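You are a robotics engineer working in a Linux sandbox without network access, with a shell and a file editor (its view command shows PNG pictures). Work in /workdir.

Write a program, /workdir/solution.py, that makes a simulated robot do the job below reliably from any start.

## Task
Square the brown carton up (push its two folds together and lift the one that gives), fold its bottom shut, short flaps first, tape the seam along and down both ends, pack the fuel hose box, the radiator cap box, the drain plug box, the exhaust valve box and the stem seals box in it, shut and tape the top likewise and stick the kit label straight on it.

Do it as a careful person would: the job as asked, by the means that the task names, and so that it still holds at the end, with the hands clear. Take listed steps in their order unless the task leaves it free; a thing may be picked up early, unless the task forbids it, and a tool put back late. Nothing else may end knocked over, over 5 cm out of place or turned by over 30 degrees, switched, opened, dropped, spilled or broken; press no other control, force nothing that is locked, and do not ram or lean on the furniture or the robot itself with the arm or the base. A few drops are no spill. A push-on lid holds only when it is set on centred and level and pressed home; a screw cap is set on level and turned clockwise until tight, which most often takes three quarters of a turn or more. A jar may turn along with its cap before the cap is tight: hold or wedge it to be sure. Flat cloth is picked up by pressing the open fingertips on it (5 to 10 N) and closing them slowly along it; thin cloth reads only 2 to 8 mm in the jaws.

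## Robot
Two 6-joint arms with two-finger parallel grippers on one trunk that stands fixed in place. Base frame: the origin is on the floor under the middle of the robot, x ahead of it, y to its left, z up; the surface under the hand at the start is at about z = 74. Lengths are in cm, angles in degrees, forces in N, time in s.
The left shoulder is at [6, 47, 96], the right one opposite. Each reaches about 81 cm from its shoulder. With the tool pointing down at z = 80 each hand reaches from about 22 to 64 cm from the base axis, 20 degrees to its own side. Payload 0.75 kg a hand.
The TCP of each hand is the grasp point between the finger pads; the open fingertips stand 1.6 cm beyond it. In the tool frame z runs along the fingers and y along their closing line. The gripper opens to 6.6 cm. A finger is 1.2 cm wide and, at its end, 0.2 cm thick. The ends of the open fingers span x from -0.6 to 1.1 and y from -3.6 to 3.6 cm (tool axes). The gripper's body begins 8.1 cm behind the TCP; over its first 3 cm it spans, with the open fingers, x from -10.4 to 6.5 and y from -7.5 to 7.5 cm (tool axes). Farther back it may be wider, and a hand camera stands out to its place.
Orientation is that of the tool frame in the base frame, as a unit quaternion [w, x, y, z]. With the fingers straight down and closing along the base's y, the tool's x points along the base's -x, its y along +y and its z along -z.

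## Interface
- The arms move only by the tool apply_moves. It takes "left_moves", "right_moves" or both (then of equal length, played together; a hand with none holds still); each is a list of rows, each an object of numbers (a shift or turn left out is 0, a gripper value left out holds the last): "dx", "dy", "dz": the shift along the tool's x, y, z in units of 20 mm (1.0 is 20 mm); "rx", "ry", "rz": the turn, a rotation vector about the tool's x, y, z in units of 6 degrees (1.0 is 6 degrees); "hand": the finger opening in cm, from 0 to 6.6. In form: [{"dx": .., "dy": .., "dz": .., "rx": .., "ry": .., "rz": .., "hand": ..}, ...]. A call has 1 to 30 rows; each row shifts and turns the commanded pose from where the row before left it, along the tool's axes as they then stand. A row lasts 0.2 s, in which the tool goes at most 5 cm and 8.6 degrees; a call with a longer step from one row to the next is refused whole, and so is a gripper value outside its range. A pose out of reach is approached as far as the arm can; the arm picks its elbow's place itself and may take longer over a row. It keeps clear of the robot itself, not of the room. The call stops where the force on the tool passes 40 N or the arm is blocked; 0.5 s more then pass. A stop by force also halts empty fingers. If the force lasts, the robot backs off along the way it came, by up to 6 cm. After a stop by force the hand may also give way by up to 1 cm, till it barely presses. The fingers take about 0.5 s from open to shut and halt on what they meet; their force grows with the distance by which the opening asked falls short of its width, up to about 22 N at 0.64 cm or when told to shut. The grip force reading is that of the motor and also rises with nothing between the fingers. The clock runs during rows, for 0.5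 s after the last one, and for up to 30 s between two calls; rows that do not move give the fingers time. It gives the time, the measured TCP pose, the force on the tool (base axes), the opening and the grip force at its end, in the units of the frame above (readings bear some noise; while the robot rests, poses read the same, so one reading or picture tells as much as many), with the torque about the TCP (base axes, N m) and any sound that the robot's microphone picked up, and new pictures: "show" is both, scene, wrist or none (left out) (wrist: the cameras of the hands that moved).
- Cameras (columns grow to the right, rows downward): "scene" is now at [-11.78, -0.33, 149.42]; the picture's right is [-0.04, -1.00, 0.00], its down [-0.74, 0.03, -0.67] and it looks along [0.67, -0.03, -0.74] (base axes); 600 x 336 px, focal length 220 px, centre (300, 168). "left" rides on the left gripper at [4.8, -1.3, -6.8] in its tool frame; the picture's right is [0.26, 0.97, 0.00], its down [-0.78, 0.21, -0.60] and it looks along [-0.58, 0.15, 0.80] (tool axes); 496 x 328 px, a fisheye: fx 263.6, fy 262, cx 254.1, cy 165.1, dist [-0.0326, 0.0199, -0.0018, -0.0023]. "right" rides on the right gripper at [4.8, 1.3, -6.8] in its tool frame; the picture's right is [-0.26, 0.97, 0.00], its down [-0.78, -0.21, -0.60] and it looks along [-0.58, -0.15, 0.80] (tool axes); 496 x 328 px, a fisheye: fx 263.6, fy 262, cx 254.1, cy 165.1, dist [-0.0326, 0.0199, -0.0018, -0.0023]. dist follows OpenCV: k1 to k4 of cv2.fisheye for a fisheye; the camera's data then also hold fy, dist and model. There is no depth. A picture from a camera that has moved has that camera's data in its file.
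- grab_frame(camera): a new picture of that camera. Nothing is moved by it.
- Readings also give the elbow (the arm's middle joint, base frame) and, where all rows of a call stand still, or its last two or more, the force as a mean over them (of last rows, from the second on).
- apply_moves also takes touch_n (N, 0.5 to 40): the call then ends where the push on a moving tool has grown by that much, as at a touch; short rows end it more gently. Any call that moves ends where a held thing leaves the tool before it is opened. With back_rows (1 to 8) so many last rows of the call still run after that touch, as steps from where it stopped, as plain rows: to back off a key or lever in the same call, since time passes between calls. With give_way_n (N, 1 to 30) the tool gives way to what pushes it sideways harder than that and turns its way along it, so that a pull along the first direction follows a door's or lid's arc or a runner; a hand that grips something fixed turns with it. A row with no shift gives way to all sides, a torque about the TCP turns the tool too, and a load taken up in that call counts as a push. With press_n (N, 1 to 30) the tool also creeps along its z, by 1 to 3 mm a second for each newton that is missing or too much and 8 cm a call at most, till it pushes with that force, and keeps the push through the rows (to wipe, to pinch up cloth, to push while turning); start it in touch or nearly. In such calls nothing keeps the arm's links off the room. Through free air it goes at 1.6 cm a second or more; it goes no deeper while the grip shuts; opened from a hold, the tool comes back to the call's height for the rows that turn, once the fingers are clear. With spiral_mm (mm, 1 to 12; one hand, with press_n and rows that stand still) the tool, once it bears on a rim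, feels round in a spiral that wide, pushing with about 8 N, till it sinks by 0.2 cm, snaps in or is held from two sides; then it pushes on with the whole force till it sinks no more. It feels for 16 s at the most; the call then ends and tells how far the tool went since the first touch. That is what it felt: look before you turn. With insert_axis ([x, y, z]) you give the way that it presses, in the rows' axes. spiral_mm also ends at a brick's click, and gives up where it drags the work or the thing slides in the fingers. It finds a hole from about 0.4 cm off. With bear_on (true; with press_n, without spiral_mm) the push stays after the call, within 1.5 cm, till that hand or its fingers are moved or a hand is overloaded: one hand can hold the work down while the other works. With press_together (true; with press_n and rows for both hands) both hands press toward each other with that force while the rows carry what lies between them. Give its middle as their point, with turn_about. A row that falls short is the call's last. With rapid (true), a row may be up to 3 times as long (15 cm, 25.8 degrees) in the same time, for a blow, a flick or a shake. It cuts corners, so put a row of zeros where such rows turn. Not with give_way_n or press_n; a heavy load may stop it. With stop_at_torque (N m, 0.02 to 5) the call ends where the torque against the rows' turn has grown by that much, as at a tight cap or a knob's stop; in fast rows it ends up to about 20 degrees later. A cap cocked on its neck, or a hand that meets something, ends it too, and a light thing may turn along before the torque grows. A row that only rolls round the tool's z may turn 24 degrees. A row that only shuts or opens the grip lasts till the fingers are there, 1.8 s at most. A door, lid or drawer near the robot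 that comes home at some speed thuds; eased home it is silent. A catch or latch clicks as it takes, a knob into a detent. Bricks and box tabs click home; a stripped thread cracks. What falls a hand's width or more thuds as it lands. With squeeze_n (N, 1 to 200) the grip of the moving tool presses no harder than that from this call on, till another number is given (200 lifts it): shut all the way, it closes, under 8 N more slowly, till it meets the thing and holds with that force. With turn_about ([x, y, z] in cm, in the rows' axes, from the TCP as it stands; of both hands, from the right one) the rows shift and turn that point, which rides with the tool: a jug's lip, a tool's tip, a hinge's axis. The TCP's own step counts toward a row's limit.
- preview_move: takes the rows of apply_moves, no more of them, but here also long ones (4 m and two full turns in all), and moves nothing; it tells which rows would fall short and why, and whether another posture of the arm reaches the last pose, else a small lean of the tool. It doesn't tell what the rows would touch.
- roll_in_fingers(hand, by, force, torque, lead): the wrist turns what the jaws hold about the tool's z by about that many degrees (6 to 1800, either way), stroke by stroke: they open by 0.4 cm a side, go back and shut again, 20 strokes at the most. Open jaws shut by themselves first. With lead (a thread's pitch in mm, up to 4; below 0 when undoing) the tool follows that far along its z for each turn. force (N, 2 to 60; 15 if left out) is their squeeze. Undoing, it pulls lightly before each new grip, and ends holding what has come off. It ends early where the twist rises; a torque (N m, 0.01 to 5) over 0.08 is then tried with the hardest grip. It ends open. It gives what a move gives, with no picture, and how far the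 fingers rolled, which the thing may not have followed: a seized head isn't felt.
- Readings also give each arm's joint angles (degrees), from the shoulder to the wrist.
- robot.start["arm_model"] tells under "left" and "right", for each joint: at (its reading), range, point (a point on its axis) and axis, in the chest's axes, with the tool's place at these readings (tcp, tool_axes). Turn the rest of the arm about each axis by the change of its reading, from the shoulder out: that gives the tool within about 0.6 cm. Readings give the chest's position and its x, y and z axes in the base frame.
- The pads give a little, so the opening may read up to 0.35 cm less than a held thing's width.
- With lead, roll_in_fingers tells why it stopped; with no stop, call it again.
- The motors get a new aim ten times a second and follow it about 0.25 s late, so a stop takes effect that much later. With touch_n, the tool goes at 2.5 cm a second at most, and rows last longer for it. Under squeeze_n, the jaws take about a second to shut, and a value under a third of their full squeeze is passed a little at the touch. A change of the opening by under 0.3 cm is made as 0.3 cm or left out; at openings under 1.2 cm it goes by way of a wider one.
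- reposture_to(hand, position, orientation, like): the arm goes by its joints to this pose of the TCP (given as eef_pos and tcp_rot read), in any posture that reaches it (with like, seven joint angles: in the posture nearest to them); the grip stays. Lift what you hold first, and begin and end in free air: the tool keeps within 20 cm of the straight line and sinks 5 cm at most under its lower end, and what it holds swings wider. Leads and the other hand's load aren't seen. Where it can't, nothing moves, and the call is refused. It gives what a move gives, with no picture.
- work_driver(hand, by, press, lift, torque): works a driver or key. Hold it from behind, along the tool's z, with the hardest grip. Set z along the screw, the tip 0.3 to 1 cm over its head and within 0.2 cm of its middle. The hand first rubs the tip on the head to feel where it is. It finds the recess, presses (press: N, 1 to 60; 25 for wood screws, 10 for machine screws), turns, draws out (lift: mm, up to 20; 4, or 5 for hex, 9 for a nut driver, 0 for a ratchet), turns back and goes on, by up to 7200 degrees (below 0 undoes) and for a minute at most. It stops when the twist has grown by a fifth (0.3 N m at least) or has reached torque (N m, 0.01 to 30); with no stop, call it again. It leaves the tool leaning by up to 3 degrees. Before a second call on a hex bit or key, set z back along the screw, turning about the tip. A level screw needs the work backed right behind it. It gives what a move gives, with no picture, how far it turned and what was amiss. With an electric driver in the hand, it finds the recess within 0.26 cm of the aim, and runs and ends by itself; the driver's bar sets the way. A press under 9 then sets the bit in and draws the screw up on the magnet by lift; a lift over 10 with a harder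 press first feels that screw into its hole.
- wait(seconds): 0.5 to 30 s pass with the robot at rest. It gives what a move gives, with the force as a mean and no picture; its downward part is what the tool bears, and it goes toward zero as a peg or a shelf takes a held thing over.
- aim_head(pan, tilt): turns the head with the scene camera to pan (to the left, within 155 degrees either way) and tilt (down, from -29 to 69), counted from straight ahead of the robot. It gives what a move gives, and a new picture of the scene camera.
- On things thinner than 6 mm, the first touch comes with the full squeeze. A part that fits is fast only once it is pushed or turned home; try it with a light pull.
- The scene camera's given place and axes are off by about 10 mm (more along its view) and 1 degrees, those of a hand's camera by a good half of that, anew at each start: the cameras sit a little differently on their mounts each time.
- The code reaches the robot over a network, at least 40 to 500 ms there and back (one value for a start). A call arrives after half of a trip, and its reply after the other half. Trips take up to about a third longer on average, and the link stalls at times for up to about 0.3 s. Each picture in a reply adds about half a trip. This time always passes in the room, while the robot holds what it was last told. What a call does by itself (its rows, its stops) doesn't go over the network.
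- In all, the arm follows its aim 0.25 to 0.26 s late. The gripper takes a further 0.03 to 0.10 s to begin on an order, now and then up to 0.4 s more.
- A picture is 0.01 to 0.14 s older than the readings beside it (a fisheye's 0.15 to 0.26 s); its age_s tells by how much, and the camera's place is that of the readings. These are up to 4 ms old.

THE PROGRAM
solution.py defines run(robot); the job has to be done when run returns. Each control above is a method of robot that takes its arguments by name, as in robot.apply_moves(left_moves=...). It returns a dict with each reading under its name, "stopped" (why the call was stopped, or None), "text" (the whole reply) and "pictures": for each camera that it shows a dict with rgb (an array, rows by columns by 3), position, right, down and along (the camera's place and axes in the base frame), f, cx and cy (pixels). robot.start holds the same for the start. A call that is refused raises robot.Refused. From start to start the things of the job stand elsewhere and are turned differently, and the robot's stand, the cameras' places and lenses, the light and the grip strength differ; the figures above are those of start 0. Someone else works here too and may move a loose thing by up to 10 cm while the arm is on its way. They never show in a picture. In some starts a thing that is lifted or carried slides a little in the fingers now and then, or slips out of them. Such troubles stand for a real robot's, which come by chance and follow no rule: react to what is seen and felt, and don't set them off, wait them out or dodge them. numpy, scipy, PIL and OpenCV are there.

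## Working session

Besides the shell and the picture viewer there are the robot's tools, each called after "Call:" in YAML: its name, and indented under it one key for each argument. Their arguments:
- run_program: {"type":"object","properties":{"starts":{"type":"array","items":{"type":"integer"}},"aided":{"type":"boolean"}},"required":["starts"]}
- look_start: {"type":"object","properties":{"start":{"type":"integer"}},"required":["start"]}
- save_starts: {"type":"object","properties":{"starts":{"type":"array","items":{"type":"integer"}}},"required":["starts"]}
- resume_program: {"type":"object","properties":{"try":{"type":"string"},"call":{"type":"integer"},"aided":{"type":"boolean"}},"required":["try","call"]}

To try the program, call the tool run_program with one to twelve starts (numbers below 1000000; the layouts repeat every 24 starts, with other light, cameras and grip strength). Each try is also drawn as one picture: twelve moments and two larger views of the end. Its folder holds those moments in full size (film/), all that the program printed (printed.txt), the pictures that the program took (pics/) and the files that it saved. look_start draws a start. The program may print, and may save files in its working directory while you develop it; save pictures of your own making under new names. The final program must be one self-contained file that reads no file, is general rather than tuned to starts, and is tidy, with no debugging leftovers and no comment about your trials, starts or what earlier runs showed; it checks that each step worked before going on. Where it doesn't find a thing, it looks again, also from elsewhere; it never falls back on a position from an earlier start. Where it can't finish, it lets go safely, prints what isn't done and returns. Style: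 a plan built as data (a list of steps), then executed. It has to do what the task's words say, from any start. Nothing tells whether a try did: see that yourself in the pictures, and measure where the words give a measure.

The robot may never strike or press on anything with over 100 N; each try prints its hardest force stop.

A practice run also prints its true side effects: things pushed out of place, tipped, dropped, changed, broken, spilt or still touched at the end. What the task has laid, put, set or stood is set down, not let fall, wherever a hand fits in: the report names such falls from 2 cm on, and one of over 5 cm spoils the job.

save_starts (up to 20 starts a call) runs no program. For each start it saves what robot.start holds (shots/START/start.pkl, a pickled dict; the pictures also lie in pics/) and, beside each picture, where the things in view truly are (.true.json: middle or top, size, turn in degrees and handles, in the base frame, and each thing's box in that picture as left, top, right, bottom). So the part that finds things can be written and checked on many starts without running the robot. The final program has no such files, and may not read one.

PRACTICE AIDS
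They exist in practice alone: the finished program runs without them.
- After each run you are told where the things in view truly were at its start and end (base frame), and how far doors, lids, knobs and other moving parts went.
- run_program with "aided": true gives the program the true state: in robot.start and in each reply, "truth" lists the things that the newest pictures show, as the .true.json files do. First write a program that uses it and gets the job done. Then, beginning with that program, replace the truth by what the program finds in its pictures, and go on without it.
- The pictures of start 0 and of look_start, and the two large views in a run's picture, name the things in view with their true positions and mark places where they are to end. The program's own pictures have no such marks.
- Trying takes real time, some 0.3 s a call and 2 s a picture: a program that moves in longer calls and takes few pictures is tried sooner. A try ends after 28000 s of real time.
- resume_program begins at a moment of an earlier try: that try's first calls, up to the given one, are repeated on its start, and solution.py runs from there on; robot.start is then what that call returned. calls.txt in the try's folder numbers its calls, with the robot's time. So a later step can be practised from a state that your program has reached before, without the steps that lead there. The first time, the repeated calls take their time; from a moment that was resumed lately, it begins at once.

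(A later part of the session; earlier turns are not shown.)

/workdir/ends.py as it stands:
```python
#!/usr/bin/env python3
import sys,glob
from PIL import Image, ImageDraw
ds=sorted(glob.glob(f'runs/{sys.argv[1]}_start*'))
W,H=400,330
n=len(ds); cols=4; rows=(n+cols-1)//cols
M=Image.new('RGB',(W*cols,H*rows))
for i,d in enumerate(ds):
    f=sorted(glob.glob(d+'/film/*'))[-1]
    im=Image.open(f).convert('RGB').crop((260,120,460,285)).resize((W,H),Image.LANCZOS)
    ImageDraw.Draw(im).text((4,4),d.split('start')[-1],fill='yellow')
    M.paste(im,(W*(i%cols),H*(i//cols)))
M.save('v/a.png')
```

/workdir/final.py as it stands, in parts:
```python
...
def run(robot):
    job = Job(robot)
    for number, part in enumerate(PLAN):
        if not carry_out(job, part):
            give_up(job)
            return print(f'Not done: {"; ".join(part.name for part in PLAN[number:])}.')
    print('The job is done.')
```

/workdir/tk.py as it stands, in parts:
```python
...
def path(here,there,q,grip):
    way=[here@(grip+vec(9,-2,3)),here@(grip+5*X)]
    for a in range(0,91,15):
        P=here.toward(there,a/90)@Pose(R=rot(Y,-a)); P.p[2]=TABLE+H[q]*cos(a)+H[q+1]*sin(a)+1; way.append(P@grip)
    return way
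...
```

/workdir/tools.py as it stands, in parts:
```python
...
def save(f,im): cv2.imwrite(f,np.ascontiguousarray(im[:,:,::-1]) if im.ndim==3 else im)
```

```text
start 6015: the program ran to its end; ended at 1358 s after 674 calls; force stops 1, the hardest at 40 N; side effects: none; picture: runs/154_start6015/film.png
truly, at the start (base frame, cm): brown carton middle [31.9, -1.6, 74.2], turned -90.0 degrees; fuel hose box middle [52.4, -8.0, 76.0], turned -119.0 degrees; brown carton inside top [27.4, -1.6, 82.8], turned -90.0 degrees; radiator cap box middle [38.8, 27.2, 76.0], turned -124.0 degrees; drain plug box middle [26.9, 20.0, 75.3], turned -76.0 degrees; exhaust valve box middle [62.4, 16.9, 75.4], turned -177.0 degrees; stem seals box middle [31.9, 42.4, 75.1], turned -74.0 degrees; kit label middle [42.2, -41.7, 81.5], turned -87.0 degrees; brown carton back wall middle [32.0, -18.6, 75.2], turned to 178.0 degrees (shut 90.0, open 0.0); brown carton back top flap middle [41.4, -18.5, 75.2], turned to 0.0 degrees (shut 90.0, open 0.0); brown carton back bottom flap middle [22.6, -18.7, 75.2], turned to 0.0 degrees (shut 90.0, open 0.0); brown carton left wall middle [31.9, 1.9, 74.9], turned to 2.0 degrees (shut 90.0, open 0.0); brown carton front top flap middle [41.3, -1.6, 74.2], turned to 0.0 degrees (shut 90.0, open 0.0); brown carton front bottom flap middle [22.5, -1.7, 74.2], turned to 0.0 degrees (shut 90.0, open 0.0); brown carton left top flap middle [40.9, 2.0, 74.9], turned to 0.0 degrees (shut 90.0, open 0.0); brown carton left bottom flap middle [22.9, 1.8, 74.9], turned to 0.0 degrees (shut 90.0, open 0.0)
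truly, at the end (base frame, cm): brown carton middle [40.4, -3.1, 79.2], turned -39.0 degrees; fuel hose box middle [33.3, -9.8, 76.5], turned 50.0 degrees; brown carton inside top [34.9, -9.8, 74.8], turned -39.0 degrees; radiator cap box middle [28.7, -5.8, 79.3], turned -129.0 degrees; drain plug box middle [28.9, -5.6, 76.0], turned 51.0 degrees; exhaust valve box middle [36.7, -12.5, 76.0], turned -129.0 degrees; stem seals box middle [34.0, -10.1, 79.6], turned 50.0 degrees; kit label middle [32.2, -13.7, 84.5], turned -130.0 degrees; brown carton back top flap middle [32.3, -13.3, 84.3], turned to 90.1 degrees (shut 90.0, open 0.0); brown carton right top flap middle [41.0, -14.9, 83.9], turned to 90.0 degrees (shut 90.0, open 0.0); brown carton back wall middle [29.5, -16.6, 79.2], turned to 90.7 degrees (shut 90.0, open 0.0); label feeder middle [44.8, -41.5, 77.7], turned -87.0 degrees; brown carton right wall middle [44.4, -17.6, 79.2], turned to 89.3 degrees (shut 90.0, open 0.0); red tape gun middle [29.5, -52.1, 76.9], turned 90.0 degrees; brown carton front top flap middle [37.7, -6.4, 84.3], turned to 90.2 degrees (shut 90.0, open 0.0); brown carton left top flap middle [28.9, -4.8, 83.9], turned to 89.9 degrees (shut 90.0, open 0.0)
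truly, parts that move: brown carton back wall turns from 90 (shut) to 0 (open) degrees: 178 at the start, 64.8 to 178 on the way, 90.7 at the end; brown carton back top flap turns from 90 (shut) to 0 (open) degrees: 0 at the start, -61.2 to 90.3 on the way, 90.1 at the end; brown carton back bottom flap turns from 90 (shut) to 0 (open) degrees: 0 at the start, -6.6 to 90.3 on the way, 90 at the end; brown carton left wall turns from 90 (shut) to 0 (open) degrees: 2 at the start, 2 to 115.2 on the way, 89.3 at the end; brown carton front top flap turns from 90 (shut) to 0 (open) degrees: 0 at the start, -57.1 to 90.3 on the way, 90.2 at the end; brown carton front bottom flap turns from 90 (shut) to 0 (open) degrees: 0 at the start, -1.4 to 90.3 on the way, 90 at the end; brown carton left top flap turns from 90 (shut) to 0 (open) degrees: 0 at the start, -65.3 to 95.5 on the way, 89.9 at the end; brown carton left bottom flap turns from 90 (shut) to 0 (open) degrees: 0 at the start, -11.8 to 160.9 on the way, 89.7 at the end
Trouble trying to square the carton up: a move was stopped: stopped in row 3 (right hand): the force on the tool passed its limit at 40 N (the readings are from after the stop); the commanded pose is now the measured one.
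Trouble trying to square the carton up: the flat carton does not open.
The job is done.

start 6016: the program ran to its end; ended at 1329 s after 569 calls; force stops 0; side effects: none; picture: runs/154_start6016/film.png
truly, at the start (base frame, cm): fuel hose box middle [61.7, 32.5, 76.0], turned -132.0 degrees; brown carton inside top [41.7, 12.3, 82.8], turned -82.0 degrees; radiator cap box middle [50.1, 36.3, 76.0], turned 50.0 degrees; drain plug box middle [35.1, 42.2, 75.3], turned 53.0 degrees; exhaust valve box middle [66.1, 18.0, 75.4], turned 93.0 degrees; stem seals box middle [60.7, 49.8, 75.1], turned -5.0 degrees; kit label middle [46.5, -22.8, 81.5], turned -85.0 degrees; brown carton back bottom flap middle [39.1, -5.2, 75.2], turned to 0.0 degrees (shut 90.0, open 0.0); brown carton back wall middle [48.4, -3.9, 75.2], turned to 178.0 degrees (shut 90.0, open 0.0); brown carton front bottom flap middle [36.8, 11.7, 74.2], turned to 0.0 degrees (shut 90.0, open 0.0); brown carton left bottom flap middle [36.7, 15.2, 74.9], turned to 0.0 degrees (shut 90.0, open 0.0); brown carton left wall middle [45.6, 16.4, 74.9], turned to 2.0 degrees (shut 90.0, open 0.0); brown carton back top flap middle [57.7, -2.6, 75.2], turned to 0.0 degrees (shut 90.0, open 0.0); label feeder middle [49.1, -22.6, 77.7], turned -85.0 degrees; brown carton front top flap middle [55.4, 14.3, 74.2], turned to 0.0 degrees (shut 90.0, open 0.0); brown carton left top flap middle [54.5, 17.7, 74.9], turned to 0.0 degrees (shut 90.0, open 0.0)
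truly, at the end (base frame, cm): brown carton middle [38.9, 7.9, 79.2], turned -23.0 degrees; fuel hose box middle [34.1, -0.5, 76.5], turned -112.0 degrees; brown carton inside top [35.4, 0.0, 74.8], turned -23.0 degrees; radiator cap box middle [28.3, 1.9, 79.3], turned 67.0 degrees; drain plug box middle [28.4, 1.9, 76.0], turned 67.0 degrees; exhaust valve box middle [38.1, -2.0, 76.0], turned 67.0 degrees; stem seals box middle [34.8, -0.5, 79.6], turned 67.0 degrees; kit label middle [33.1, -4.1, 84.5], turned -112.0 degrees; red tape gun middle [36.5, -37.3, 76.9], turned 94.0 degrees; label feeder middle [49.1, -22.6, 77.7], turned -85.0 degrees; brown carton back wall middle [32.3, -8.1, 79.2], turned to 91.0 degrees (shut 90.0, open 0.0); brown carton back top flap middle [34.0, -4.2, 84.3], turned to 90.1 degrees (shut 90.0, open 0.0); brown carton front top flap middle [37.2, 4.0, 84.3], turned to 90.2 degrees (shut 90.0, open 0.0); brown carton left top flap middle [28.4, 3.0, 83.9], turned to 89.9 degrees (shut 90.0, open 0.0); brown carton right top flap middle [42.8, -3.2, 83.9], turned to 89.9 degrees (shut 90.0, open 0.0); brown carton left wall middle [24.4, 4.7, 79.2], turned to 89.0 degrees (shut 90.0, open 0.0)
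truly, parts that move: brown carton back bottom flap turns from 90 (shut) to 0 (open) degrees: 0 at the start, -4.2 to 90.4 on the way, 90 at the end; brown carton back wall turns from 90 (shut) to 0 (open) degrees: 178 at the start, 68.7 to 178 on the way, 91 at the end; brown carton front bottom flap turns from 90 (shut) to 0 (open) degrees: 0 at the start, -1.5 to 90.5 on the way, 90 at the end; brown carton left bottom flap turns from 90 (shut) to 0 (open) degrees: 0 at the start, -10.2 to 165.9 on the way, 89.7 at the end; brown carton left wall turns from 90 (shut) to 0 (open) degrees: 2 at the start, 2 to 111.3 on the way, 89 at the end; brown carton back top flap turns from 90 (shut) to 0 (open) degrees: 0 at the start, -61.1 to 90.3 on the way, 90.1 at the end; brown carton front top flap turns from 90 (shut) to 0 (open) degrees: 0 at the start, -62.5 to 90.3 on the way, 90.2 at the end; brown carton left top flap turns from 90 (shut) to 0 (open) degrees: 0 at the start, -66.9 to 96 on the way, 89.9 at the end
The job is done.

start 6017: the program ran to its end; ended at 1189 s after 566 calls; force stops 0; side effects: none; picture: runs/154_start6017/film.png
truly, at the start (base frame, cm): brown carton middle [43.5, 8.5, 74.2], turned -90.0 degrees; fuel hose box middle [51.4, 30.1, 76.0], turned 20.0 degrees; brown carton inside top [39.0, 8.5, 82.8], turned -90.0 degrees; radiator cap box middle [38.2, 49.3, 76.0], turned 33.0 degrees; drain plug box middle [32.3, 27.0, 75.3], turned 145.0 degrees; exhaust valve box middle [54.2, 45.5, 75.4], turned -31.0 degrees; stem seals box middle [42.6, 40.5, 75.1], turned 1.0 degrees; kit label middle [58.5, -40.5, 81.5], turned -90.0 degrees; brown carton back bottom flap middle [34.1, -8.5, 75.2], turned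 to 0.0 degrees (shut 90.0, open 0.0); brown carton front bottom flap middle [34.1, 8.5, 74.2], turned to 0.0 degrees (shut 90.0, open 0.0); brown carton left bottom flap middle [34.5, 12.0, 74.9], turned to 0.0 degrees (shut 90.0, open 0.0); brown carton back wall middle [43.5, -8.5, 75.2], turned to 178.0 degrees (shut 90.0, open 0.0); brown carton left wall middle [43.5, 12.0, 74.9], turned to 2.0 degrees (shut 90.0, open 0.0); brown carton back top flap middle [52.9, -8.5, 75.2], turned to 0.0 degrees (shut 90.0, open 0.0); brown carton front top flap middle [52.9, 8.5, 74.2], turned to 0.0 degrees (shut 90.0, open 0.0); brown carton left top flap middle [52.5, 12.0, 74.9], turned to 0.0 degrees (shut 90.0, open 0.0)
truly, at the end (base frame, cm): brown carton middle [39.4, -1.2, 79.2], turned -36.0 degrees; fuel hose box middle [32.9, -8.5, 76.5], turned 55.0 degrees; brown carton inside top [34.4, -8.2, 74.8], turned -36.0 degrees; radiator cap box middle [27.8, -4.8, 79.3], turned 54.0 degrees; drain plug box middle [27.8, -4.9, 76.0], turned -126.0 degrees; exhaust valve box middle [36.6, -10.9, 76.0], turned 55.0 degrees; stem seals box middle [33.3, -8.7, 79.6], turned 54.0 degrees; kit label middle [31.7, -11.9, 84.5], turned -126.0 degrees; red tape gun middle [34.1, -40.2, 76.9], turned 89.0 degrees; brown carton back top flap middle [32.2, -12.1, 84.3], turned to 90.0 degrees (shut 90.0, open 0.0); brown carton back wall middle [29.7, -15.6, 79.2], turned to 91.6 degrees (shut 90.0, open 0.0); brown carton right top flap middle [40.9, -13.1, 83.3], turned to 97.8 degrees (shut 90.0, open 0.0); brown carton right wall middle [44.5, -15.5, 79.2], turned to 88.4 degrees (shut 90.0, open 0.0); brown carton front top flap middle [36.9, -4.7, 84.3], turned to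 90.2 degrees (shut 90.0, open 0.0); brown carton left top flap middle [28.2, -3.7, 83.9], turned to 89.9 degrees (shut 90.0, open 0.0); brown carton back bottom flap middle [32.2, -12.1, 74.2], turned to 90.0 degrees (shut 90.0, open 0.0)
truly, parts that move: brown carton back bottom flap turns from 90 (shut) to 0 (open) degrees: 0 at the start, -4.9 to 90.5 on the way, 90 at the end; brown carton front bottom flap turns from 90 (shut) to 0 (open) degrees: 0 at the start, -2.1 to 90.7 on the way, 90 at the end; brown carton left bottom flap turns from 90 (shut) to 0 (open) degrees: 0 at the start, -10.9 to 168.1 on the way, 89.7 at the end; brown carton back wall turns from 90 (shut) to 0 (open) degrees: 178 at the start, 66.4 to 178 on the way, 91.6 at the end; brown carton left wall turns from 90 (shut) to 0 (open) degrees: 2 at the start, 2 to 113.6 on the way, 88.4 at the end; brown carton back top flap turns from 90 (shut) to 0 (open) degrees: 0 at the start, -59.4 to 90.5 on the way, 90 at the end; brown carton front top flap turns from 90 (shut) to 0 (open) degrees: 0 at the start, -59.2 to 90.3 on the way, 90.2 at the end; brown carton left top flap turns from 90 (shut) to 0 (open) degrees: 0 at the start, -63.7 to 97.4 on the way, 89.9 at the end
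The job is done.

start 6018: the program ran to its end; ended at 1123 s after 573 calls; force stops 0; side effects: none; picture: runs/154_start6018/film.png
truly, at the start (base frame, cm): fuel hose box middle [41.8, 16.8, 76.0], turned -81.0 degrees; brown carton inside top [37.7, -3.1, 82.8], turned -102.0 degrees; radiator cap box middle [42.0, 41.9, 76.0], turned -43.0 degrees; drain plug box middle [29.7, 20.1, 75.3], turned -92.0 degrees; exhaust valve box middle [61.1, 29.3, 75.4], turned 88.0 degrees; stem seals box middle [42.6, 29.2, 75.1], turned 171.0 degrees; kit label middle [61.6, -45.8, 81.5], turned -77.0 degrees; brown carton front bottom flap middle [32.9, -2.0, 74.2], turned to 0.0 degrees (shut 90.0, open 0.0); brown carton left bottom flap middle [34.0, 1.3, 74.9], turned to 0.0 degrees (shut 90.0, open 0.0); brown carton back bottom flap middle [29.3, -18.6, 75.2], turned to 0.0 degrees (shut 90.0, open 0.0); brown carton left wall middle [42.8, -0.6, 74.9], turned to 2.0 degrees (shut 90.0, open 0.0); brown carton back wall middle [38.4, -20.6, 75.2], turned to 178.0 degrees (shut 90.0, open 0.0); brown carton left top flap middle [51.6, -2.5, 74.9], turned to 0.0 degrees (shut 90.0, open 0.0); brown carton front top flap middle [51.2, -6.0, 74.2], turned to 0.0 degrees (shut 90.0, open 0.0); brown carton back top flap middle [47.6, -22.6, 75.2], turned to 0.0 degrees (shut 90.0, open 0.0)
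truly, at the end (base frame, cm): brown carton middle [41.1, -2.5, 79.2], turned -41.0 degrees; fuel hose box middle [34.0, -9.4, 76.5], turned 50.0 degrees; brown carton inside top [35.4, -9.1, 74.8], turned -41.0 degrees; radiator cap box middle [29.2, -5.6, 79.3], turned 50.0 degrees; drain plug box middle [29.2, -5.5, 76.0], turned -131.0 degrees; exhaust valve box middle [38.2, -12.7, 76.1], turned -131.0 degrees; stem seals box middle [34.6, -9.6, 79.6], turned -131.0 degrees; kit label middle [32.1, -12.1, 84.5], turned -128.0 degrees; brown carton back top flap middle [33.0, -12.8, 84.3], turned to 90.1 degrees (shut 90.0, open 0.0); brown carton right top flap middle [41.5, -14.5, 83.9], turned to 90.0 degrees (shut 90.0, open 0.0); brown carton back wall middle [30.2, -16.0, 79.2], turned to 91.8 degrees (shut 90.0, open 0.0); brown carton right wall middle [44.9, -17.2, 79.2], turned to 88.2 degrees (shut 90.0, open 0.0); red tape gun middle [41.7, -50.0, 76.9], turned 100.0 degrees; brown carton front top flap middle [38.2, -5.8, 84.3], turned to 90.2 degrees (shut 90.0, open 0.0); brown carton left top flap middle [29.7, -4.1, 83.9], turned to 89.9 degrees (shut 90.0, open 0.0); brown carton back bottom flap middle [33.0, -12.8, 74.2], turned to 90.0 degrees (shut 90.0, open 0.0)
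truly, parts that move: brown carton front bottom flap turns from 90 (shut) to 0 (open) degrees: 0 at the start, -1.5 to 90.3 on the way, 90 at the end; brown carton left bottom flap turns from 90 (shut) to 0 (open) degrees: 0 at the start, -10.9 to 163 on the way, 89.7 at the end; brown carton back bottom flap turns from 90 (shut) to 0 (open) degrees: 0 at the start, -6.2 to 90.3 on the way, 90 at the end; brown carton left wall turns from 90 (shut) to 0 (open) degrees: 2 at the start, 2 to 109.6 on the way, 88.2 at the end; brown carton back wall turns from 90 (shut) to 0 (open) degrees: 178 at the start, 70.4 to 178 on the way, 91.8 at the end; brown carton left top flap turns from 90 (shut) to 0 (open) degrees: 0 at the start, -65.3 to 99.3 on the way, 89.9 at the end; brown carton front top flap turns from 90 (shut) to 0 (open) degrees: 0 at the start, -58.8 to 90.3 on the way, 90.2 at the end; brown carton back top flap turns from 90 (shut) to 0 (open) degrees: 0 at the start, -60.5 to 90.3 on the way, 90.1 at the end
The job is done.

start 6019: the program ran to its end; ended at 1267 s after 565 calls; force stops 0; side effects: none; picture: runs/154_start6019/film.png
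truly, at the start (base frame, cm): brown carton middle [38.5, 8.5, 74.2], turned -90.0 degrees; fuel hose box middle [59.1, 12.4, 76.0], turned -95.0 degrees; brown carton inside top [34.0, 8.5, 82.8], turned -90.0 degrees; radiator cap box middle [26.0, 41.9, 76.0], turned 32.0 degrees; drain plug box middle [25.0, 30.6, 75.3], turned 110.0 degrees; exhaust valve box middle [56.1, 35.8, 75.4], turned 62.0 degrees; stem seals box middle [45.3, 49.1, 75.1], turned -178.0 degrees; kit label middle [53.5, -40.5, 81.5], turned -90.0 degrees; brown carton back wall middle [38.5, -8.5, 75.2], turned to 178.0 degrees (shut 90.0, open 0.0); brown carton back bottom flap middle [29.1, -8.5, 75.2], turned to 0.0 degrees (shut 90.0, open 0.0); brown carton front bottom flap middle [29.1, 8.5, 74.2], turned to 0.0 degrees (shut 90.0, open 0.0); brown carton left wall middle [38.5, 12.0, 74.9], turned to 2.0 degrees (shut 90.0, open 0.0); brown carton back top flap middle [47.9, -8.5, 75.2], turned to 0.0 degrees (shut 90.0, open 0.0); brown carton left bottom flap middle [29.5, 12.0, 74.9], turned to 0.0 degrees (shut 90.0, open 0.0); brown carton front top flap middle [47.9, 8.5, 74.2], turned to 0.0 degrees (shut 90.0, open 0.0); brown carton left top flap middle [47.5, 12.0, 74.9], turned to 0.0 degrees (shut 90.0, open 0.0)
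truly, at the end (base frame, cm): brown carton middle [40.1, -1.6, 79.2], turned -38.0 degrees; fuel hose box middle [33.1, -9.2, 76.5], turned -127.0 degrees; brown carton inside top [34.8, -8.5, 74.8], turned -38.0 degrees; radiator cap box middle [28.3, -5.0, 79.3], turned 52.0 degrees; drain plug box middle [28.3, -5.3, 76.0], turned 51.0 degrees; exhaust valve box middle [36.8, -11.4, 76.0], turned 54.0 degrees; stem seals box middle [33.6, -9.3, 79.6], turned -127.0 degrees; kit label middle [31.5, -11.9, 84.5], turned -129.0 degrees; red tape gun middle [28.7, -39.2, 76.9], turned 90.0 degrees; brown carton back top flap middle [32.5, -12.2, 84.3], turned to 90.0 degrees (shut 90.0, open 0.0); brown carton right top flap middle [41.2, -13.5, 83.8], turned to 91.3 degrees (shut 90.0, open 0.0); brown carton back wall middle [29.8, -15.6, 79.2], turned to 91.4 degrees (shut 90.0, open 0.0); brown carton right wall middle [44.6, -16.1, 79.2], turned to 88.6 degrees (shut 90.0, open 0.0); brown carton front top flap middle [37.5, -5.0, 84.3], turned to 90.2 degrees (shut 90.0, open 0.0); brown carton left top flap middle [28.8, -3.7, 83.9], turned to 89.9 degrees (shut 90.0, open 0.0); brown carton back bottom flap middle [32.5, -12.2, 74.2], turned to 90.0 degrees (shut 90.0, open 0.0)
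truly, parts that move: brown carton back wall turns from 90 (shut) to 0 (open) degrees: 178 at the start, 68.4 to 178 on the way, 91.4 at the end; brown carton back bottom flap turns from 90 (shut) to 0 (open) degrees: 0 at the start, -5 to 90.6 on the way, 90 at the end; brown carton front bottom flap turns from 90 (shut) to 0 (open) degrees: 0 at the start, -2.8 to 90.6 on the way, 90 at the end; brown carton left wall turns from 90 (shut) to 0 (open) degrees: 2 at the start, 2 to 111.6 on the way, 88.6 at the end; brown carton back top flap turns from 90 (shut) to 0 (open) degrees: 0 at the start, -61.3 to 90.3 on the way, 90 at the end; brown carton left bottom flap turns from 90 (shut) to 0 (open) degrees: 0 at the start, -10.6 to 166.8 on the way, 89.7 at the end; brown carton front top flap turns from 90 (shut) to 0 (open) degrees: 0 at the start, -56.6 to 90.3 on the way, 90.2 at the end; brown carton left top flap turns from 90 (shut) to 0 (open) degrees: 0 at the start, -62.2 to 96.4 on the way, 89.9 at the end
The job is done.

start 6020: the program ran to its end; ended at 1047 s after 534 calls; force stops 0; side effects: none; picture: runs/154_start6020/film.png
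truly, at the start (base frame, cm): brown carton middle [43.5, 8.5, 74.2], turned -90.0 degrees; fuel hose box middle [58.3, 41.1, 76.0], turned -84.0 degrees; brown carton inside top [39.0, 8.5, 82.8], turned -90.0 degrees; radiator cap box middle [31.4, 44.1, 76.0], turned 81.0 degrees; drain plug box middle [37.1, 30.8, 75.3], turned -90.0 degrees; exhaust valve box middle [55.1, 27.4, 75.4], turned -110.0 degrees; stem seals box middle [48.8, 39.6, 75.1], turned 108.0 degrees; kit label middle [58.5, -40.5, 81.5], turned -90.0 degrees; brown carton left bottom flap middle [34.5, 12.0, 74.9], turned to 0.0 degrees (shut 90.0, open 0.0); brown carton left wall middle [43.5, 12.0, 74.9], turned to 2.0 degrees (shut 90.0, open 0.0); brown carton back bottom flap middle [34.1, -8.5, 75.2], turned to 0.0 degrees (shut 90.0, open 0.0); brown carton front bottom flap middle [34.1, 8.5, 74.2], turned to 0.0 degrees (shut 90.0, open 0.0); brown carton left top flap middle [52.5, 12.0, 74.9], turned to 0.0 degrees (shut 90.0, open 0.0); brown carton back wall middle [43.5, -8.5, 75.2], turned to 178.0 degrees (shut 90.0, open 0.0); brown carton front top flap middle [52.9, 8.5, 74.2], turned to 0.0 degrees (shut 90.0, open 0.0); brown carton back top flap middle [52.9, -8.5, 75.2], turned to 0.0 degrees (shut 90.0, open 0.0)
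truly, at the end (base frame, cm): brown carton middle [39.4, -1.8, 79.2], turned -35.0 degrees; fuel hose box middle [33.0, -9.2, 76.5], turned 56.0 degrees; brown carton inside top [34.4, -8.9, 74.8], turned -35.0 degrees; radiator cap box middle [27.8, -5.6, 79.3], turned 55.0 degrees; drain plug box middle [27.9, -5.8, 76.0], turned -125.0 degrees; exhaust valve box middle [36.7, -11.5, 76.0], turned -124.0 degrees; stem seals box middle [33.6, -9.4, 79.6], turned -125.0 degrees; kit label middle [32.0, -12.3, 84.5], turned -125.0 degrees; red tape gun middle [35.2, -40.4, 76.9], turned 92.0 degrees; brown carton back top flap middle [32.3, -12.8, 84.3], turned to 90.2 degrees (shut 90.0, open 0.0); brown carton right top flap middle [41.0, -13.7, 83.9], turned to 90.0 degrees (shut 90.0, open 0.0); brown carton back wall middle [29.8, -16.3, 79.2], turned to 91.9 degrees (shut 90.0, open 0.0); brown carton right wall middle [44.6, -16.1, 79.2], turned to 88.1 degrees (shut 90.0, open 0.0); brown carton front top flap middle [36.9, -5.3, 84.3], turned to 90.2 degrees (shut 90.0, open 0.0); brown carton left top flap middle [28.3, -4.4, 83.9], turned to 89.9 degrees (shut 90.0, open 0.0); brown carton back bottom flap middle [32.3, -12.8, 74.2], turned to 90.0 degrees (shut 90.0, open 0.0)
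truly, parts that move: brown carton left bottom flap turns from 90 (shut) to 0 (open) degrees: 0 at the start, -11 to 165.9 on the way, 89.7 at the end; brown carton left wall turns from 90 (shut) to 0 (open) degrees: 2 at the start, 2 to 114.6 on the way, 88.1 at the end; brown carton back bottom flap turns from 90 (shut) to 0 (open) degrees: 0 at the start, -6.3 to 90.4 on the way, 90 at the end; brown carton front bottom flap turns from 90 (shut) to 0 (open) degrees: 0 at the start, -1.5 to 90.5 on the way, 90 at the end; brown carton left top flap turns from 90 (shut) to 0 (open) degrees: 0 at the start, -66 to 97.9 on the way, 89.9 at the end; brown carton back wall turns from 90 (shut) to 0 (open) degrees: 178 at the start, 65.4 to 178 on the way, 91.9 at the end; brown carton front top flap turns from 90 (shut) to 0 (open) degrees: 0 at the start, -62 to 90.3 on the way, 90.2 at the end; brown carton back top flap turns from 90 (shut) to 0 (open) degrees: 0 at the start, -60.5 to 90.3 on the way, 90.2 at the end
The job is done.

start 6021: the program ran to its end; ended at 1147 s after 609 calls; force stops 0; side effects: none; picture: runs/154_start6021/film.png
truly, at the start (base frame, cm): brown carton middle [43.5, -1.5, 74.2], turned -90.0 degrees; fuel hose box middle [45.6, 19.8, 76.0], turned -154.0 degrees; brown carton inside top [39.0, -1.5, 82.8], turned -90.0 degrees; radiator cap box middle [30.4, 32.7, 76.0], turned 104.0 degrees; drain plug box middle [31.7, 22.5, 75.3], turned 98.0 degrees; exhaust valve box middle [36.3, 44.2, 75.4], turned -66.0 degrees; stem seals box middle [43.3, 29.1, 75.1], turned 179.0 degrees; kit label middle [63.8, -50.9, 81.5], turned -53.0 degrees; brown carton back bottom flap middle [34.1, -18.5, 75.2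], turned to 0.0 degrees (shut 90.0, open 0.0); brown carton front bottom flap middle [34.1, -1.5, 74.2], turned to 0.0 degrees (shut 90.0, open 0.0); brown carton left bottom flap middle [34.5, 2.0, 74.9], turned to 0.0 degrees (shut 90.0, open 0.0); brown carton left wall middle [43.5, 2.0, 74.9], turned to 2.0 degrees (shut 90.0, open 0.0); brown carton left top flap middle [52.5, 2.0, 74.9], turned to 0.0 degrees (shut 90.0, open 0.0); brown carton back wall middle [43.5, -18.5, 75.2], turned to 178.0 degrees (shut 90.0, open 0.0); brown carton front top flap middle [52.9, -1.5, 74.2], turned to 0.0 degrees (shut 90.0, open 0.0); brown carton back top flap middle [52.9, -18.5, 75.2], turned to 0.0 degrees (shut 90.0, open 0.0)
truly, at the end (base frame, cm): brown carton middle [40.7, -3.0, 79.2], turned -40.0 degrees; fuel hose box middle [33.6, -9.8, 76.5], turned -130.0 degrees; brown carton inside top [35.1, -9.6, 74.8], turned -40.0 degrees; radiator cap box middle [29.1, -5.7, 79.3], turned 50.0 degrees; drain plug box middle [28.9, -6.1, 76.0], turned 50.0 degrees; exhaust valve box middle [37.5, -12.3, 76.0], turned 52.0 degrees; stem seals box middle [34.4, -10.0, 79.6], turned -129.0 degrees; kit label middle [32.9, -12.8, 84.5], turned -129.0 degrees; brown carton back top flap middle [32.8, -13.4, 84.3], turned to 90.2 degrees (shut 90.0, open 0.0); brown carton right top flap middle [41.3, -15.0, 83.3], turned to 98.4 degrees (shut 90.0, open 0.0); brown carton back wall middle [30.0, -16.7, 79.2], turned to 92.2 degrees (shut 90.0, open 0.0); red tape gun middle [40.3, -46.9, 76.9], turned 110.0 degrees; brown carton right wall middle [44.7, -17.7, 79.2], turned to 87.8 degrees (shut 90.0, open 0.0); brown carton front top flap middle [37.9, -6.3, 84.3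], turned to 90.2 degrees (shut 90.0, open 0.0); brown carton left top flap middle [29.4, -4.7, 83.9], turned to 89.9 degrees (shut 90.0, open 0.0); brown carton back bottom flap middle [32.8, -13.4, 74.2], turned to 90.0 degrees (shut 90.0, open 0.0)
truly, parts that move: brown carton back bottom flap turns from 90 (shut) to 0 (open) degrees: 0 at the start, -4.4 to 90.5 on the way, 90 at the end; brown carton front bottom flap turns from 90 (shut) to 0 (open) degrees: 0 at the start, -1.4 to 90.6 on the way, 90 at the end; brown carton left bottom flap turns from 90 (shut) to 0 (open) degrees: 0 at the start, -10.6 to 166.6 on the way, 89.7 at the end; brown carton left wall turns from 90 (shut) to 0 (open) degrees: 2 at the start, 2 to 109.8 on the way, 87.8 at the end; brown carton left top flap turns from 90 (shut) to 0 (open) degrees: 0 at the start, -62 to 95 on the way, 89.9 at the end; brown carton back wall turns from 90 (shut) to 0 (open) degrees: 178 at the start, 70.2 to 178 on the way, 92.2 at the end; brown carton front top flap turns from 90 (shut) to 0 (open) degrees: 0 at the start, -57.6 to 90.3 on the way, 90.2 at the end; brown carton back top flap turns from 90 (shut) to 0 (open) degrees: 0 at the start, -62.7 to 90.5 on the way, 90.2 at the end
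The job is done.

start 6022: the program ran to its end; ended at 1266 s after 583 calls; force stops 0; side effects: none; picture: runs/154_start6022/film.png
truly, at the start (base frame, cm): brown carton middle [34.9, 6.9, 74.2], turned -87.0 degrees; fuel hose box middle [40.6, 29.9, 76.0], turned -16.0 degrees; brown carton inside top [30.4, 6.7, 82.8], turned -87.0 degrees; radiator cap box middle [28.9, 42.6, 76.0], turned 129.0 degrees; drain plug box middle [24.7, 26.2, 75.3], turned 45.0 degrees; exhaust valve box middle [56.6, 7.4, 75.4], turned 91.0 degrees; stem seals box middle [54.6, 30.6, 75.1], turned -123.0 degrees; kit label middle [62.5, -35.3, 81.5], turned -115.0 degrees; brown carton back wall middle [35.8, -10.0, 75.2], turned to 178.0 degrees (shut 90.0, open 0.0); brown carton back bottom flap middle [26.5, -10.6, 75.2], turned to 0.0 degrees (shut 90.0, open 0.0); brown carton back top flap middle [45.2, -9.5, 75.2], turned to 0.0 degrees (shut 90.0, open 0.0); brown carton left wall middle [34.7, 10.4, 74.9], turned to 2.0 degrees (shut 90.0, open 0.0); brown carton front bottom flap middle [25.5, 6.4, 74.2], turned to 0.0 degrees (shut 90.0, open 0.0); brown carton front top flap middle [44.2, 7.5, 74.2], turned to 0.0 degrees (shut 90.0, open 0.0); brown carton left bottom flap middle [25.7, 9.9, 74.9], turned to 0.0 degrees (shut 90.0, open 0.0); brown carton left top flap middle [43.7, 10.9, 74.9], turned to 0.0 degrees (shut 90.0, open 0.0)
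truly, at the end (base frame, cm): brown carton middle [40.2, -1.6, 79.2], turned -39.0 degrees; fuel hose box middle [33.2, -9.0, 76.5], turned 52.0 degrees; brown carton inside top [34.7, -8.4, 74.8], turned -39.0 degrees; radiator cap box middle [28.3, -5.0, 79.3], turned -129.0 degrees; drain plug box middle [28.6, -5.2, 76.0], turned 52.0 degrees; exhaust valve box middle [36.7, -11.4, 76.0], turned 53.0 degrees; stem seals box middle [33.4, -9.4, 79.6], turned -128.0 degrees; kit label middle [31.4, -11.8, 84.5], turned -130.0 degrees; brown carton back top flap middle [32.4, -12.2, 84.3], turned to 90.1 degrees (shut 90.0, open 0.0); brown carton right top flap middle [41.0, -13.6, 83.9], turned to 89.9 degrees (shut 90.0, open 0.0); brown carton back wall middle [29.7, -15.5, 79.2], turned to 91.8 degrees (shut 90.0, open 0.0); red tape gun middle [35.9, -47.3, 76.9], turned 97.0 degrees; brown carton right wall middle [44.5, -16.2, 79.2], turned to 88.2 degrees (shut 90.0, open 0.0); brown carton front top flap middle [37.5, -5.0, 84.3], turned to 90.2 degrees (shut 90.0, open 0.0); brown carton left top flap middle [28.9, -3.6, 83.9], turned to 89.9 degrees (shut 90.0, open 0.0); brown carton back bottom flap middle [32.4, -12.2, 74.2], turned to 90.0 degrees (shut 90.0, open 0.0)
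truly, parts that move: brown carton back wall turns from 90 (shut) to 0 (open) degrees: 178 at the start, 70 to 178 on the way, 91.8 at the end; brown carton back bottom flap turns from 90 (shut) to 0 (open) degrees: 0 at the start, -5.3 to 90.5 on the way, 90 at the end; brown carton back top flap turns from 90 (shut) to 0 (open) degrees: 0 at the start, -61 to 90.3 on the way, 90.1 at the end; brown carton left wall turns from 90 (shut) to 0 (open) degrees: 2 at the start, 2 to 110 on the way, 88.2 at the end; brown carton front bottom flap turns from 90 (shut) to 0 (open) degrees: 0 at the start, -2.5 to 90.5 on the way, 90 at the end; brown carton front top flap turns from 90 (shut) to 0 (open) degrees: 0 at the start, -58 to 90.3 on the way, 90.2 at the end; brown carton left bottom flap turns from 90 (shut) to 0 (open) degrees: 0 at the start, -10.4 to 164.4 on the way, 89.7 at the end; brown carton left top flap turns from 90 (shut) to 0 (open) degrees: 0 at the start, -64.7 to 95.4 on the way, 89.9 at the end
The job is done.

start 6023: the program ran to its end; ended at 1193 s after 633 calls; force stops 1, the hardest at 40 N; side effects: none; picture: runs/154_start6023/film.png
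truly, at the start (base frame, cm): brown carton middle [31.6, 13.2, 74.2], turned -80.0 degrees; fuel hose box middle [39.7, 31.8, 76.0], turned -177.0 degrees; brown carton inside top [27.2, 12.4, 82.8], turned -80.0 degrees; radiator cap box middle [43.4, 39.6, 76.0], turned -22.0 degrees; drain plug box middle [30.9, 42.0, 75.3], turned 29.0 degrees; exhaust valve box middle [50.9, 14.6, 75.4], turned -79.0 degrees; stem seals box middle [26.5, 31.2, 75.1], turned -96.0 degrees; kit label middle [43.4, -32.4, 81.5], turned -65.0 degrees; label feeder middle [45.8, -31.3, 77.7], turned -65.0 degrees; red tape gun middle [30.0, -34.7, 76.9], turned 90.0 degrees; brown carton left wall middle [31.1, 16.6, 74.9], turned to 2.0 degrees (shut 90.0, open 0.0); brown carton left top flap middle [39.9, 18.1, 74.9], turned to 0.0 degrees (shut 90.0, open 0.0); brown carton left bottom flap middle [22.2, 15.1, 74.9], turned to 0.0 degrees (shut 90.0, open 0.0); brown carton front top flap middle [40.9, 14.7, 74.2], turned to 0.0 degrees (shut 90.0, open 0.0); brown carton front bottom flap middle [22.4, 11.6, 74.2], turned to 0.0 degrees (shut 90.0, open 0.0)
truly, at the end (base frame, cm): brown carton middle [38.7, 2.4, 79.2], turned -31.0 degrees; fuel hose box middle [32.8, -5.6, 76.5], turned -121.0 degrees; brown carton inside top [34.2, -5.0, 74.8], turned -31.0 degrees; radiator cap box middle [27.5, -2.5, 79.3], turned 60.0 degrees; drain plug box middle [27.9, -1.9, 76.0], turned 61.0 degrees; exhaust valve box middle [36.5, -7.6, 76.0], turned -120.0 degrees; stem seals box middle [33.3, -5.8, 79.6], turned -121.0 degrees; kit label middle [32.0, -8.9, 84.5], turned -121.0 degrees; red tape gun middle [30.4, -35.6, 76.9], turned 92.0 degrees; label feeder middle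 [45.8, -31.3, 77.7], turned -65.0 degrees; brown carton back top flap middle [32.5, -9.0, 84.3], turned to 90.2 degrees (shut 90.0, open 0.0); brown carton back wall middle [30.3, -12.7, 79.2], turned to 92.2 degrees (shut 90.0, open 0.0); brown carton right top flap middle [41.2, -9.3, 83.6], turned to 93.7 degrees (shut 90.0, open 0.0); brown carton right wall middle [44.9, -11.4, 79.2], turned to 87.8 degrees (shut 90.0, open 0.0); brown carton front top flap middle [36.5, -1.3, 84.3], turned to 90.2 degrees (shut 90.0, open 0.0); brown carton back bottom flap middle [32.5, -9.0, 74.2], turned to 90.0 degrees (shut 90.0, open 0.0)
truly, parts that move: brown carton left wall turns from 90 (shut) to 0 (open) degrees: 2 at the start, 2 to 114.5 on the way, 87.8 at the end; brown carton left top flap turns from 90 (shut) to 0 (open) degrees: 0 at the start, -67 to 97.3 on the way, 90 at the end; brown carton left bottom flap turns from 90 (shut) to 0 (open) degrees: 0 at the start, -11.3 to 164.7 on the way, 89.7 at the end; brown carton front top flap turns from 90 (shut) to 0 (open) degrees: 0 at the start, -60.5 to 90.3 on the way, 90.2 at the end; brown carton front bottom flap turns from 90 (shut) to 0 (open) degrees: 0 at the start, -1.5 to 90.5 on the way, 90 at the end; brown carton back bottom flap turns from 90 (shut) to 0 (open) degrees: 0 at the start, -5.8 to 90.5 on the way, 90 at the end; brown carton back wall turns from 90 (shut) to 0 (open) degrees: 178 at the start, 65.5 to 178 on the way, 92.2 at the end; brown carton back top flap turns from 90 (shut) to 0 (open) degrees: 0 at the start, -62.7 to 90.4 on the way, 90.2 at the end
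Trouble trying to make room for the carton: a move was stopped: stopped in row 4 (left hand): the force on the tool passed its limit at 40 N (the readings are from after the stop); the commanded pose is now the measured one.
The job is done.
```

```bash
cd /workdir && ./ends.py 154 && python3 -c "
from PIL import Image
Image.open('v/a.png').resize((1280,792)).save('v/b.png')"; for s in 6012 6015 6023; do echo $s; grep -n "reposture" runs/154_start$s/calls.txt | sed -n 5,12p | cut -d: -f2 | cut -d' ' -f1,2 | tr '\n' ';'; echo; ls runs/154_start$s/pics | grep png | sed -n 20,60p | sed 's/.png//; s/_scene/s/; s/_left/l/; s/_right/r/' | tr '\n' ' '; echo; done; sed -n '/^AJAR/,/^def back_hinge/p' final.py
```

```text
6012
115 233.0;116 233.8;117 234.5;118 235.3;171 352.6;172 353.4;624 1193.2;645 1237.2;
051s 052s 055l 069s 072l 086s 088l 102s 104s 106s 112s 113s 115s 121s 124s 126s 132s 135s 137s 150s 151s 152s 154s 159s 162s 164s 170s 173s 175s 180s 183s 185s 192s 195s 204s 205s 207s 212s 213s 215s 220s 
6015
117 243.6;118 244.4;119 245.1;120 245.9;178 416.9;179 417.6;641 1300.0;659 1340.9;
050s 051s 054l 068s 071l 084s 087l 100s 104l 110s 113l 120s 122l 135s 137s 139s 155s 156s 158s 162s 163s 165s 171s 175s 177s 183s 187s 189s 194s 197s 199s 204s 207s 216s 217s 219s 223s 224s 226s 232s 235s 
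6023
124 246.8;125 247.6;126 248.4;127 249.1;468 913.3;469 914.0;600 1134.0;618 1175.1;
051s 052s 054l 069s 071l 085s 088l 102s 104l 118s 120l 133s 135l 148s 150l 164s 166l 178s 180s 182s 187s 188s 190s 195s 199s 201s 208s 211s 218s 219s 222s 228s 230s 233s 236s 242s 246s 252s 254r 261r 262s 
AJAR = 19
# The stages of raising the right fold: its angle, and by how much the push is eased.
OPENING = [(5, 0), (10, 0), (18, 0.5), (30, 1.3), (45, 1.8), (60, 2)]


def on_flat(ground, height):
    """Both hands' fingertips this far over the flat carton."""
    return {hand: ground @ tip_at([0, 14 * s, height + 1.35 - 0.15 * s], leaning(-s * Y, 18))
            for hand, s in SIDE.items()}


def slide_flat(job):
    """Slides the flat carton under both hands to where it is to be opened."""
    rig = job.rig
    for slack in (1.5, 1.5, 2, 3, None):
        here = footing(job.see_carton())
        require(slack, 'the flat carton does not slide')
        handy = abs(here.p[0] - job.site.p[0]) < 4 and here.p[1] < 18 and here.gap(job.site)[1] < 12
        if job.carton.stands or job.carton.square > AJAR and handy:
            return
        if (np.abs(here.p - job.site.p - Y) < (slack, slack + 1, 1)).all() and here.gap(job.site)[1] < 6 * slack:
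            return
        here = footing(job.approach(lambda carton: on_flat(footing(carton), 11), grip=both(OPEN)))
        depth = rig.press(lambda depth: on_flat(here, -depth), 0.5, 2.5, 0.7)
        job.outcomes = [job.carton.carried(job.site @ here.inv()), lying(job.site, 8)]
        rig.move(on_flat(job.site, -depth), speed=6, spin=15)
        rig.move(on_flat(job.site, 12))


def pushing_fold(tilt, angle):
    """Both fingertips against the fold, from where that is."""
    under = np.interp(angle, (0, 30, 60, 80), (0, 0.15, 1.15, 1.65))
    return tip_at(-under * Z, leaning(Y, np.interp(angle, (60, 95), (tilt, 48))))


def astride_fold(tilt, angle):
    """One finger under the fold and one over it, from where that is."""
    tilt, deep, aside = (np.interp(angle, (0, 10, 45, 98), stages)
                         for stages in ((tilt, tilt, 45, 45), (0, 1.5, 2, 1.8), (1.75, 1.75, 1.5, -0.3)))
    across, _, along = leaning(Y, tilt, camera=1).T
    return tip_at(deep * along + aside * across, frame(along, x=-X))


def at_folds(at_fold, ground, angle, push, nearer=0):
    """The left hand stopping one fold of the lying carton, the right one at the other, raised to this angle."""
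    ground += -nearer * Y
    lean, height = (np.interp(angle, (20, 55, 88), stages) for stages in ((10, 25, 49), (0.15, 0.8, 1.8)))
    fold = vec(0, push - 3.5 - WIDTH * cos(angle), WIDTH * sin(angle) + 0.45)
    return {'left': ground @ tip_at([0, 21.6, height], leaning(-Y, lean)), 'right': ground @ (at_fold(angle) + fold)}


def break_open(job):
    """Pushes the flat carton's two folds together and lifts the right one; once that is off the table, astride it."""
    rig = job.rig
    for tilt in (36, 36, 42, 30, None):
        first = job.see_carton().square - 2
        if job.carton.square > AJAR:
            return
        require(tilt, 'the flat carton does not open')
        at_fold = partial(astride_fold if first > 7 else pushing_fold, tilt)
        ground = footing(job.approach(lambda carton: at_folds(at_fold, footing(carton) + 9 * Z, 0, -2),
                                      grip={'left': OPEN, 'right': 3.5}, squeeze_n=200))
        hands = partial(at_folds, at_fold, ground)
        job.outcomes, push, nearer, back = [lying(ground, 60), lying(ground, 29)], -2.0, 0, (40, 20, 5)
        rig.move(hands(first, push), speed=8)
        for _ in range(4):
            strain = (rig.lag('left') - rig.lag('right')) @ ground.R[:, 1]
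            if strain < 1.7 and (first < 7 or push < 2):
                push += 2.6 - 1.1 * strain
                rig.move(hands(first, push), speed=4)
        rig.move(through([hands(max(angle, first), push - ease) for angle, ease in OPENING]), speed=4)
        if job.see_carton().square > 30:
            nearer, back = max(0, ground.p[1] - 12), (85, 70, 55, 40, 25, 20)
            job.outcomes = [lying(ground + -nearer * Y, 29)]
            rig.move(through([hands(angle, push - 2.3, (angle - 60) / 38 * nearer) for angle in (75, 88, 98)]), speed=5)
        job.outcomes = [lying(ground + -nearer * Y, square) for square in (29, 15, 2)]
        stages = [hands(angle, push - 3.5, nearer) for angle in back] + [hands(back[-1], -3, nearer)]
        rig.move(through(stages), speed=10)
        rig.move({hand: [rig.aim[hand] + vec(0, s, 9), READY[hand]] for hand, s in SIDE.items()})


def back_hinge(carton):
```

View /workdir/v/b.png

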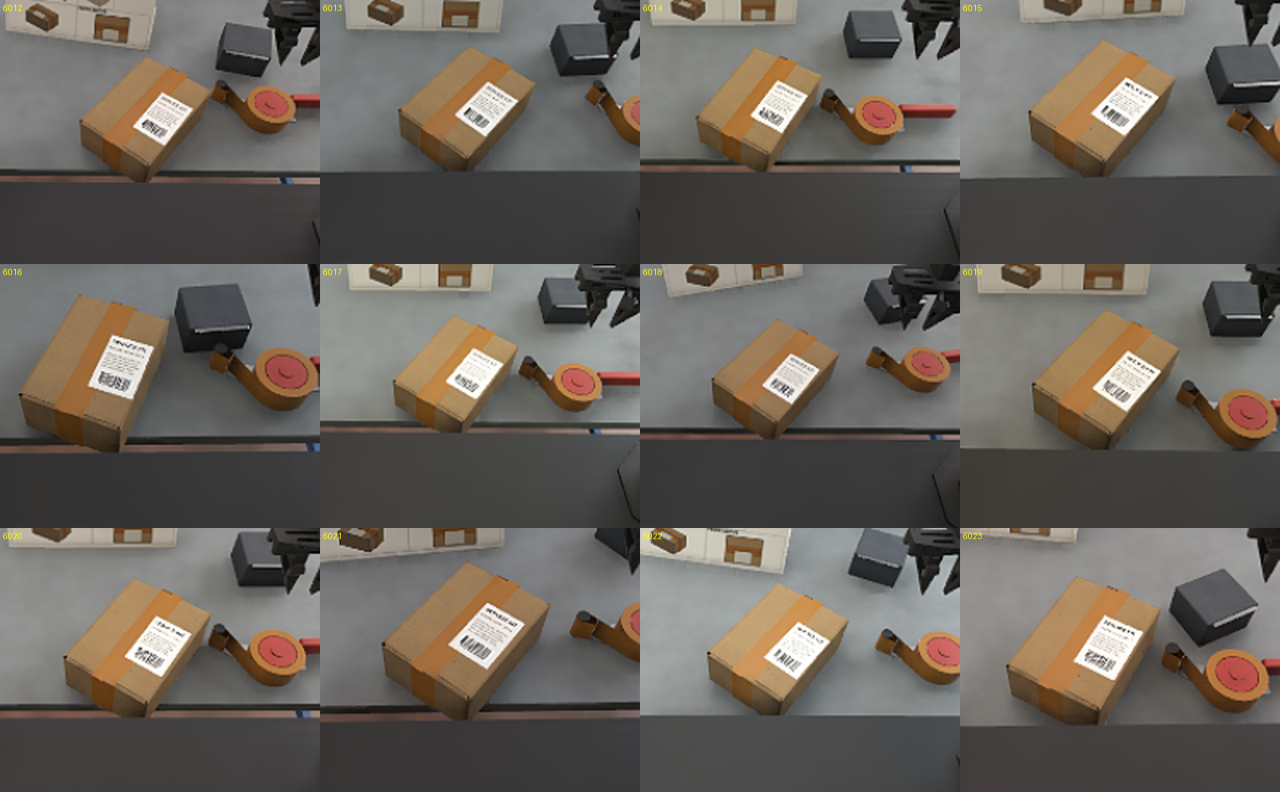

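```bash
cd /workdir && python3 - <<'EOF'
import glob,cv2,numpy as np,os
def row(run,first,last):
    calls=[l.split() for l in open(f'runs/{run}/calls.txt') if l.strip() and l[0].isdigit()]
    shots=[int(c[0]) for c in calls if c[3] in('grab_frame','aim_head')]
    fs=[f for f in sorted(glob.glob(f'runs/{run}/pics/*.png')) if not os.path.basename(f).startswith('000')]
    out=[]
    for n,f in zip(shots,fs):
        if first<=n<=last:
            im=cv2.imread(f); im=cv2.resize(im[60:230,170:440] if 'scene' in f else im[::-1,::-1],(256,160),interpolation=cv2.INTER_AREA)
            cv2.putText(im,f'{run[-4:]}:{n}',(3,12),0,.45,(0,255,255)); out.append(im)
    return out
ims=row('154_start6012',106,190)[:17]+row('154_start6023',112,137)[:3]
while len(ims)%5: ims.append(ims[0]*0)
cv2.imwrite('v/a.png',np.vstack([np.hstack(ims[i:i+5]) for i in range(0,len(ims),5)]))
EOF
```

```text
(no output)
```

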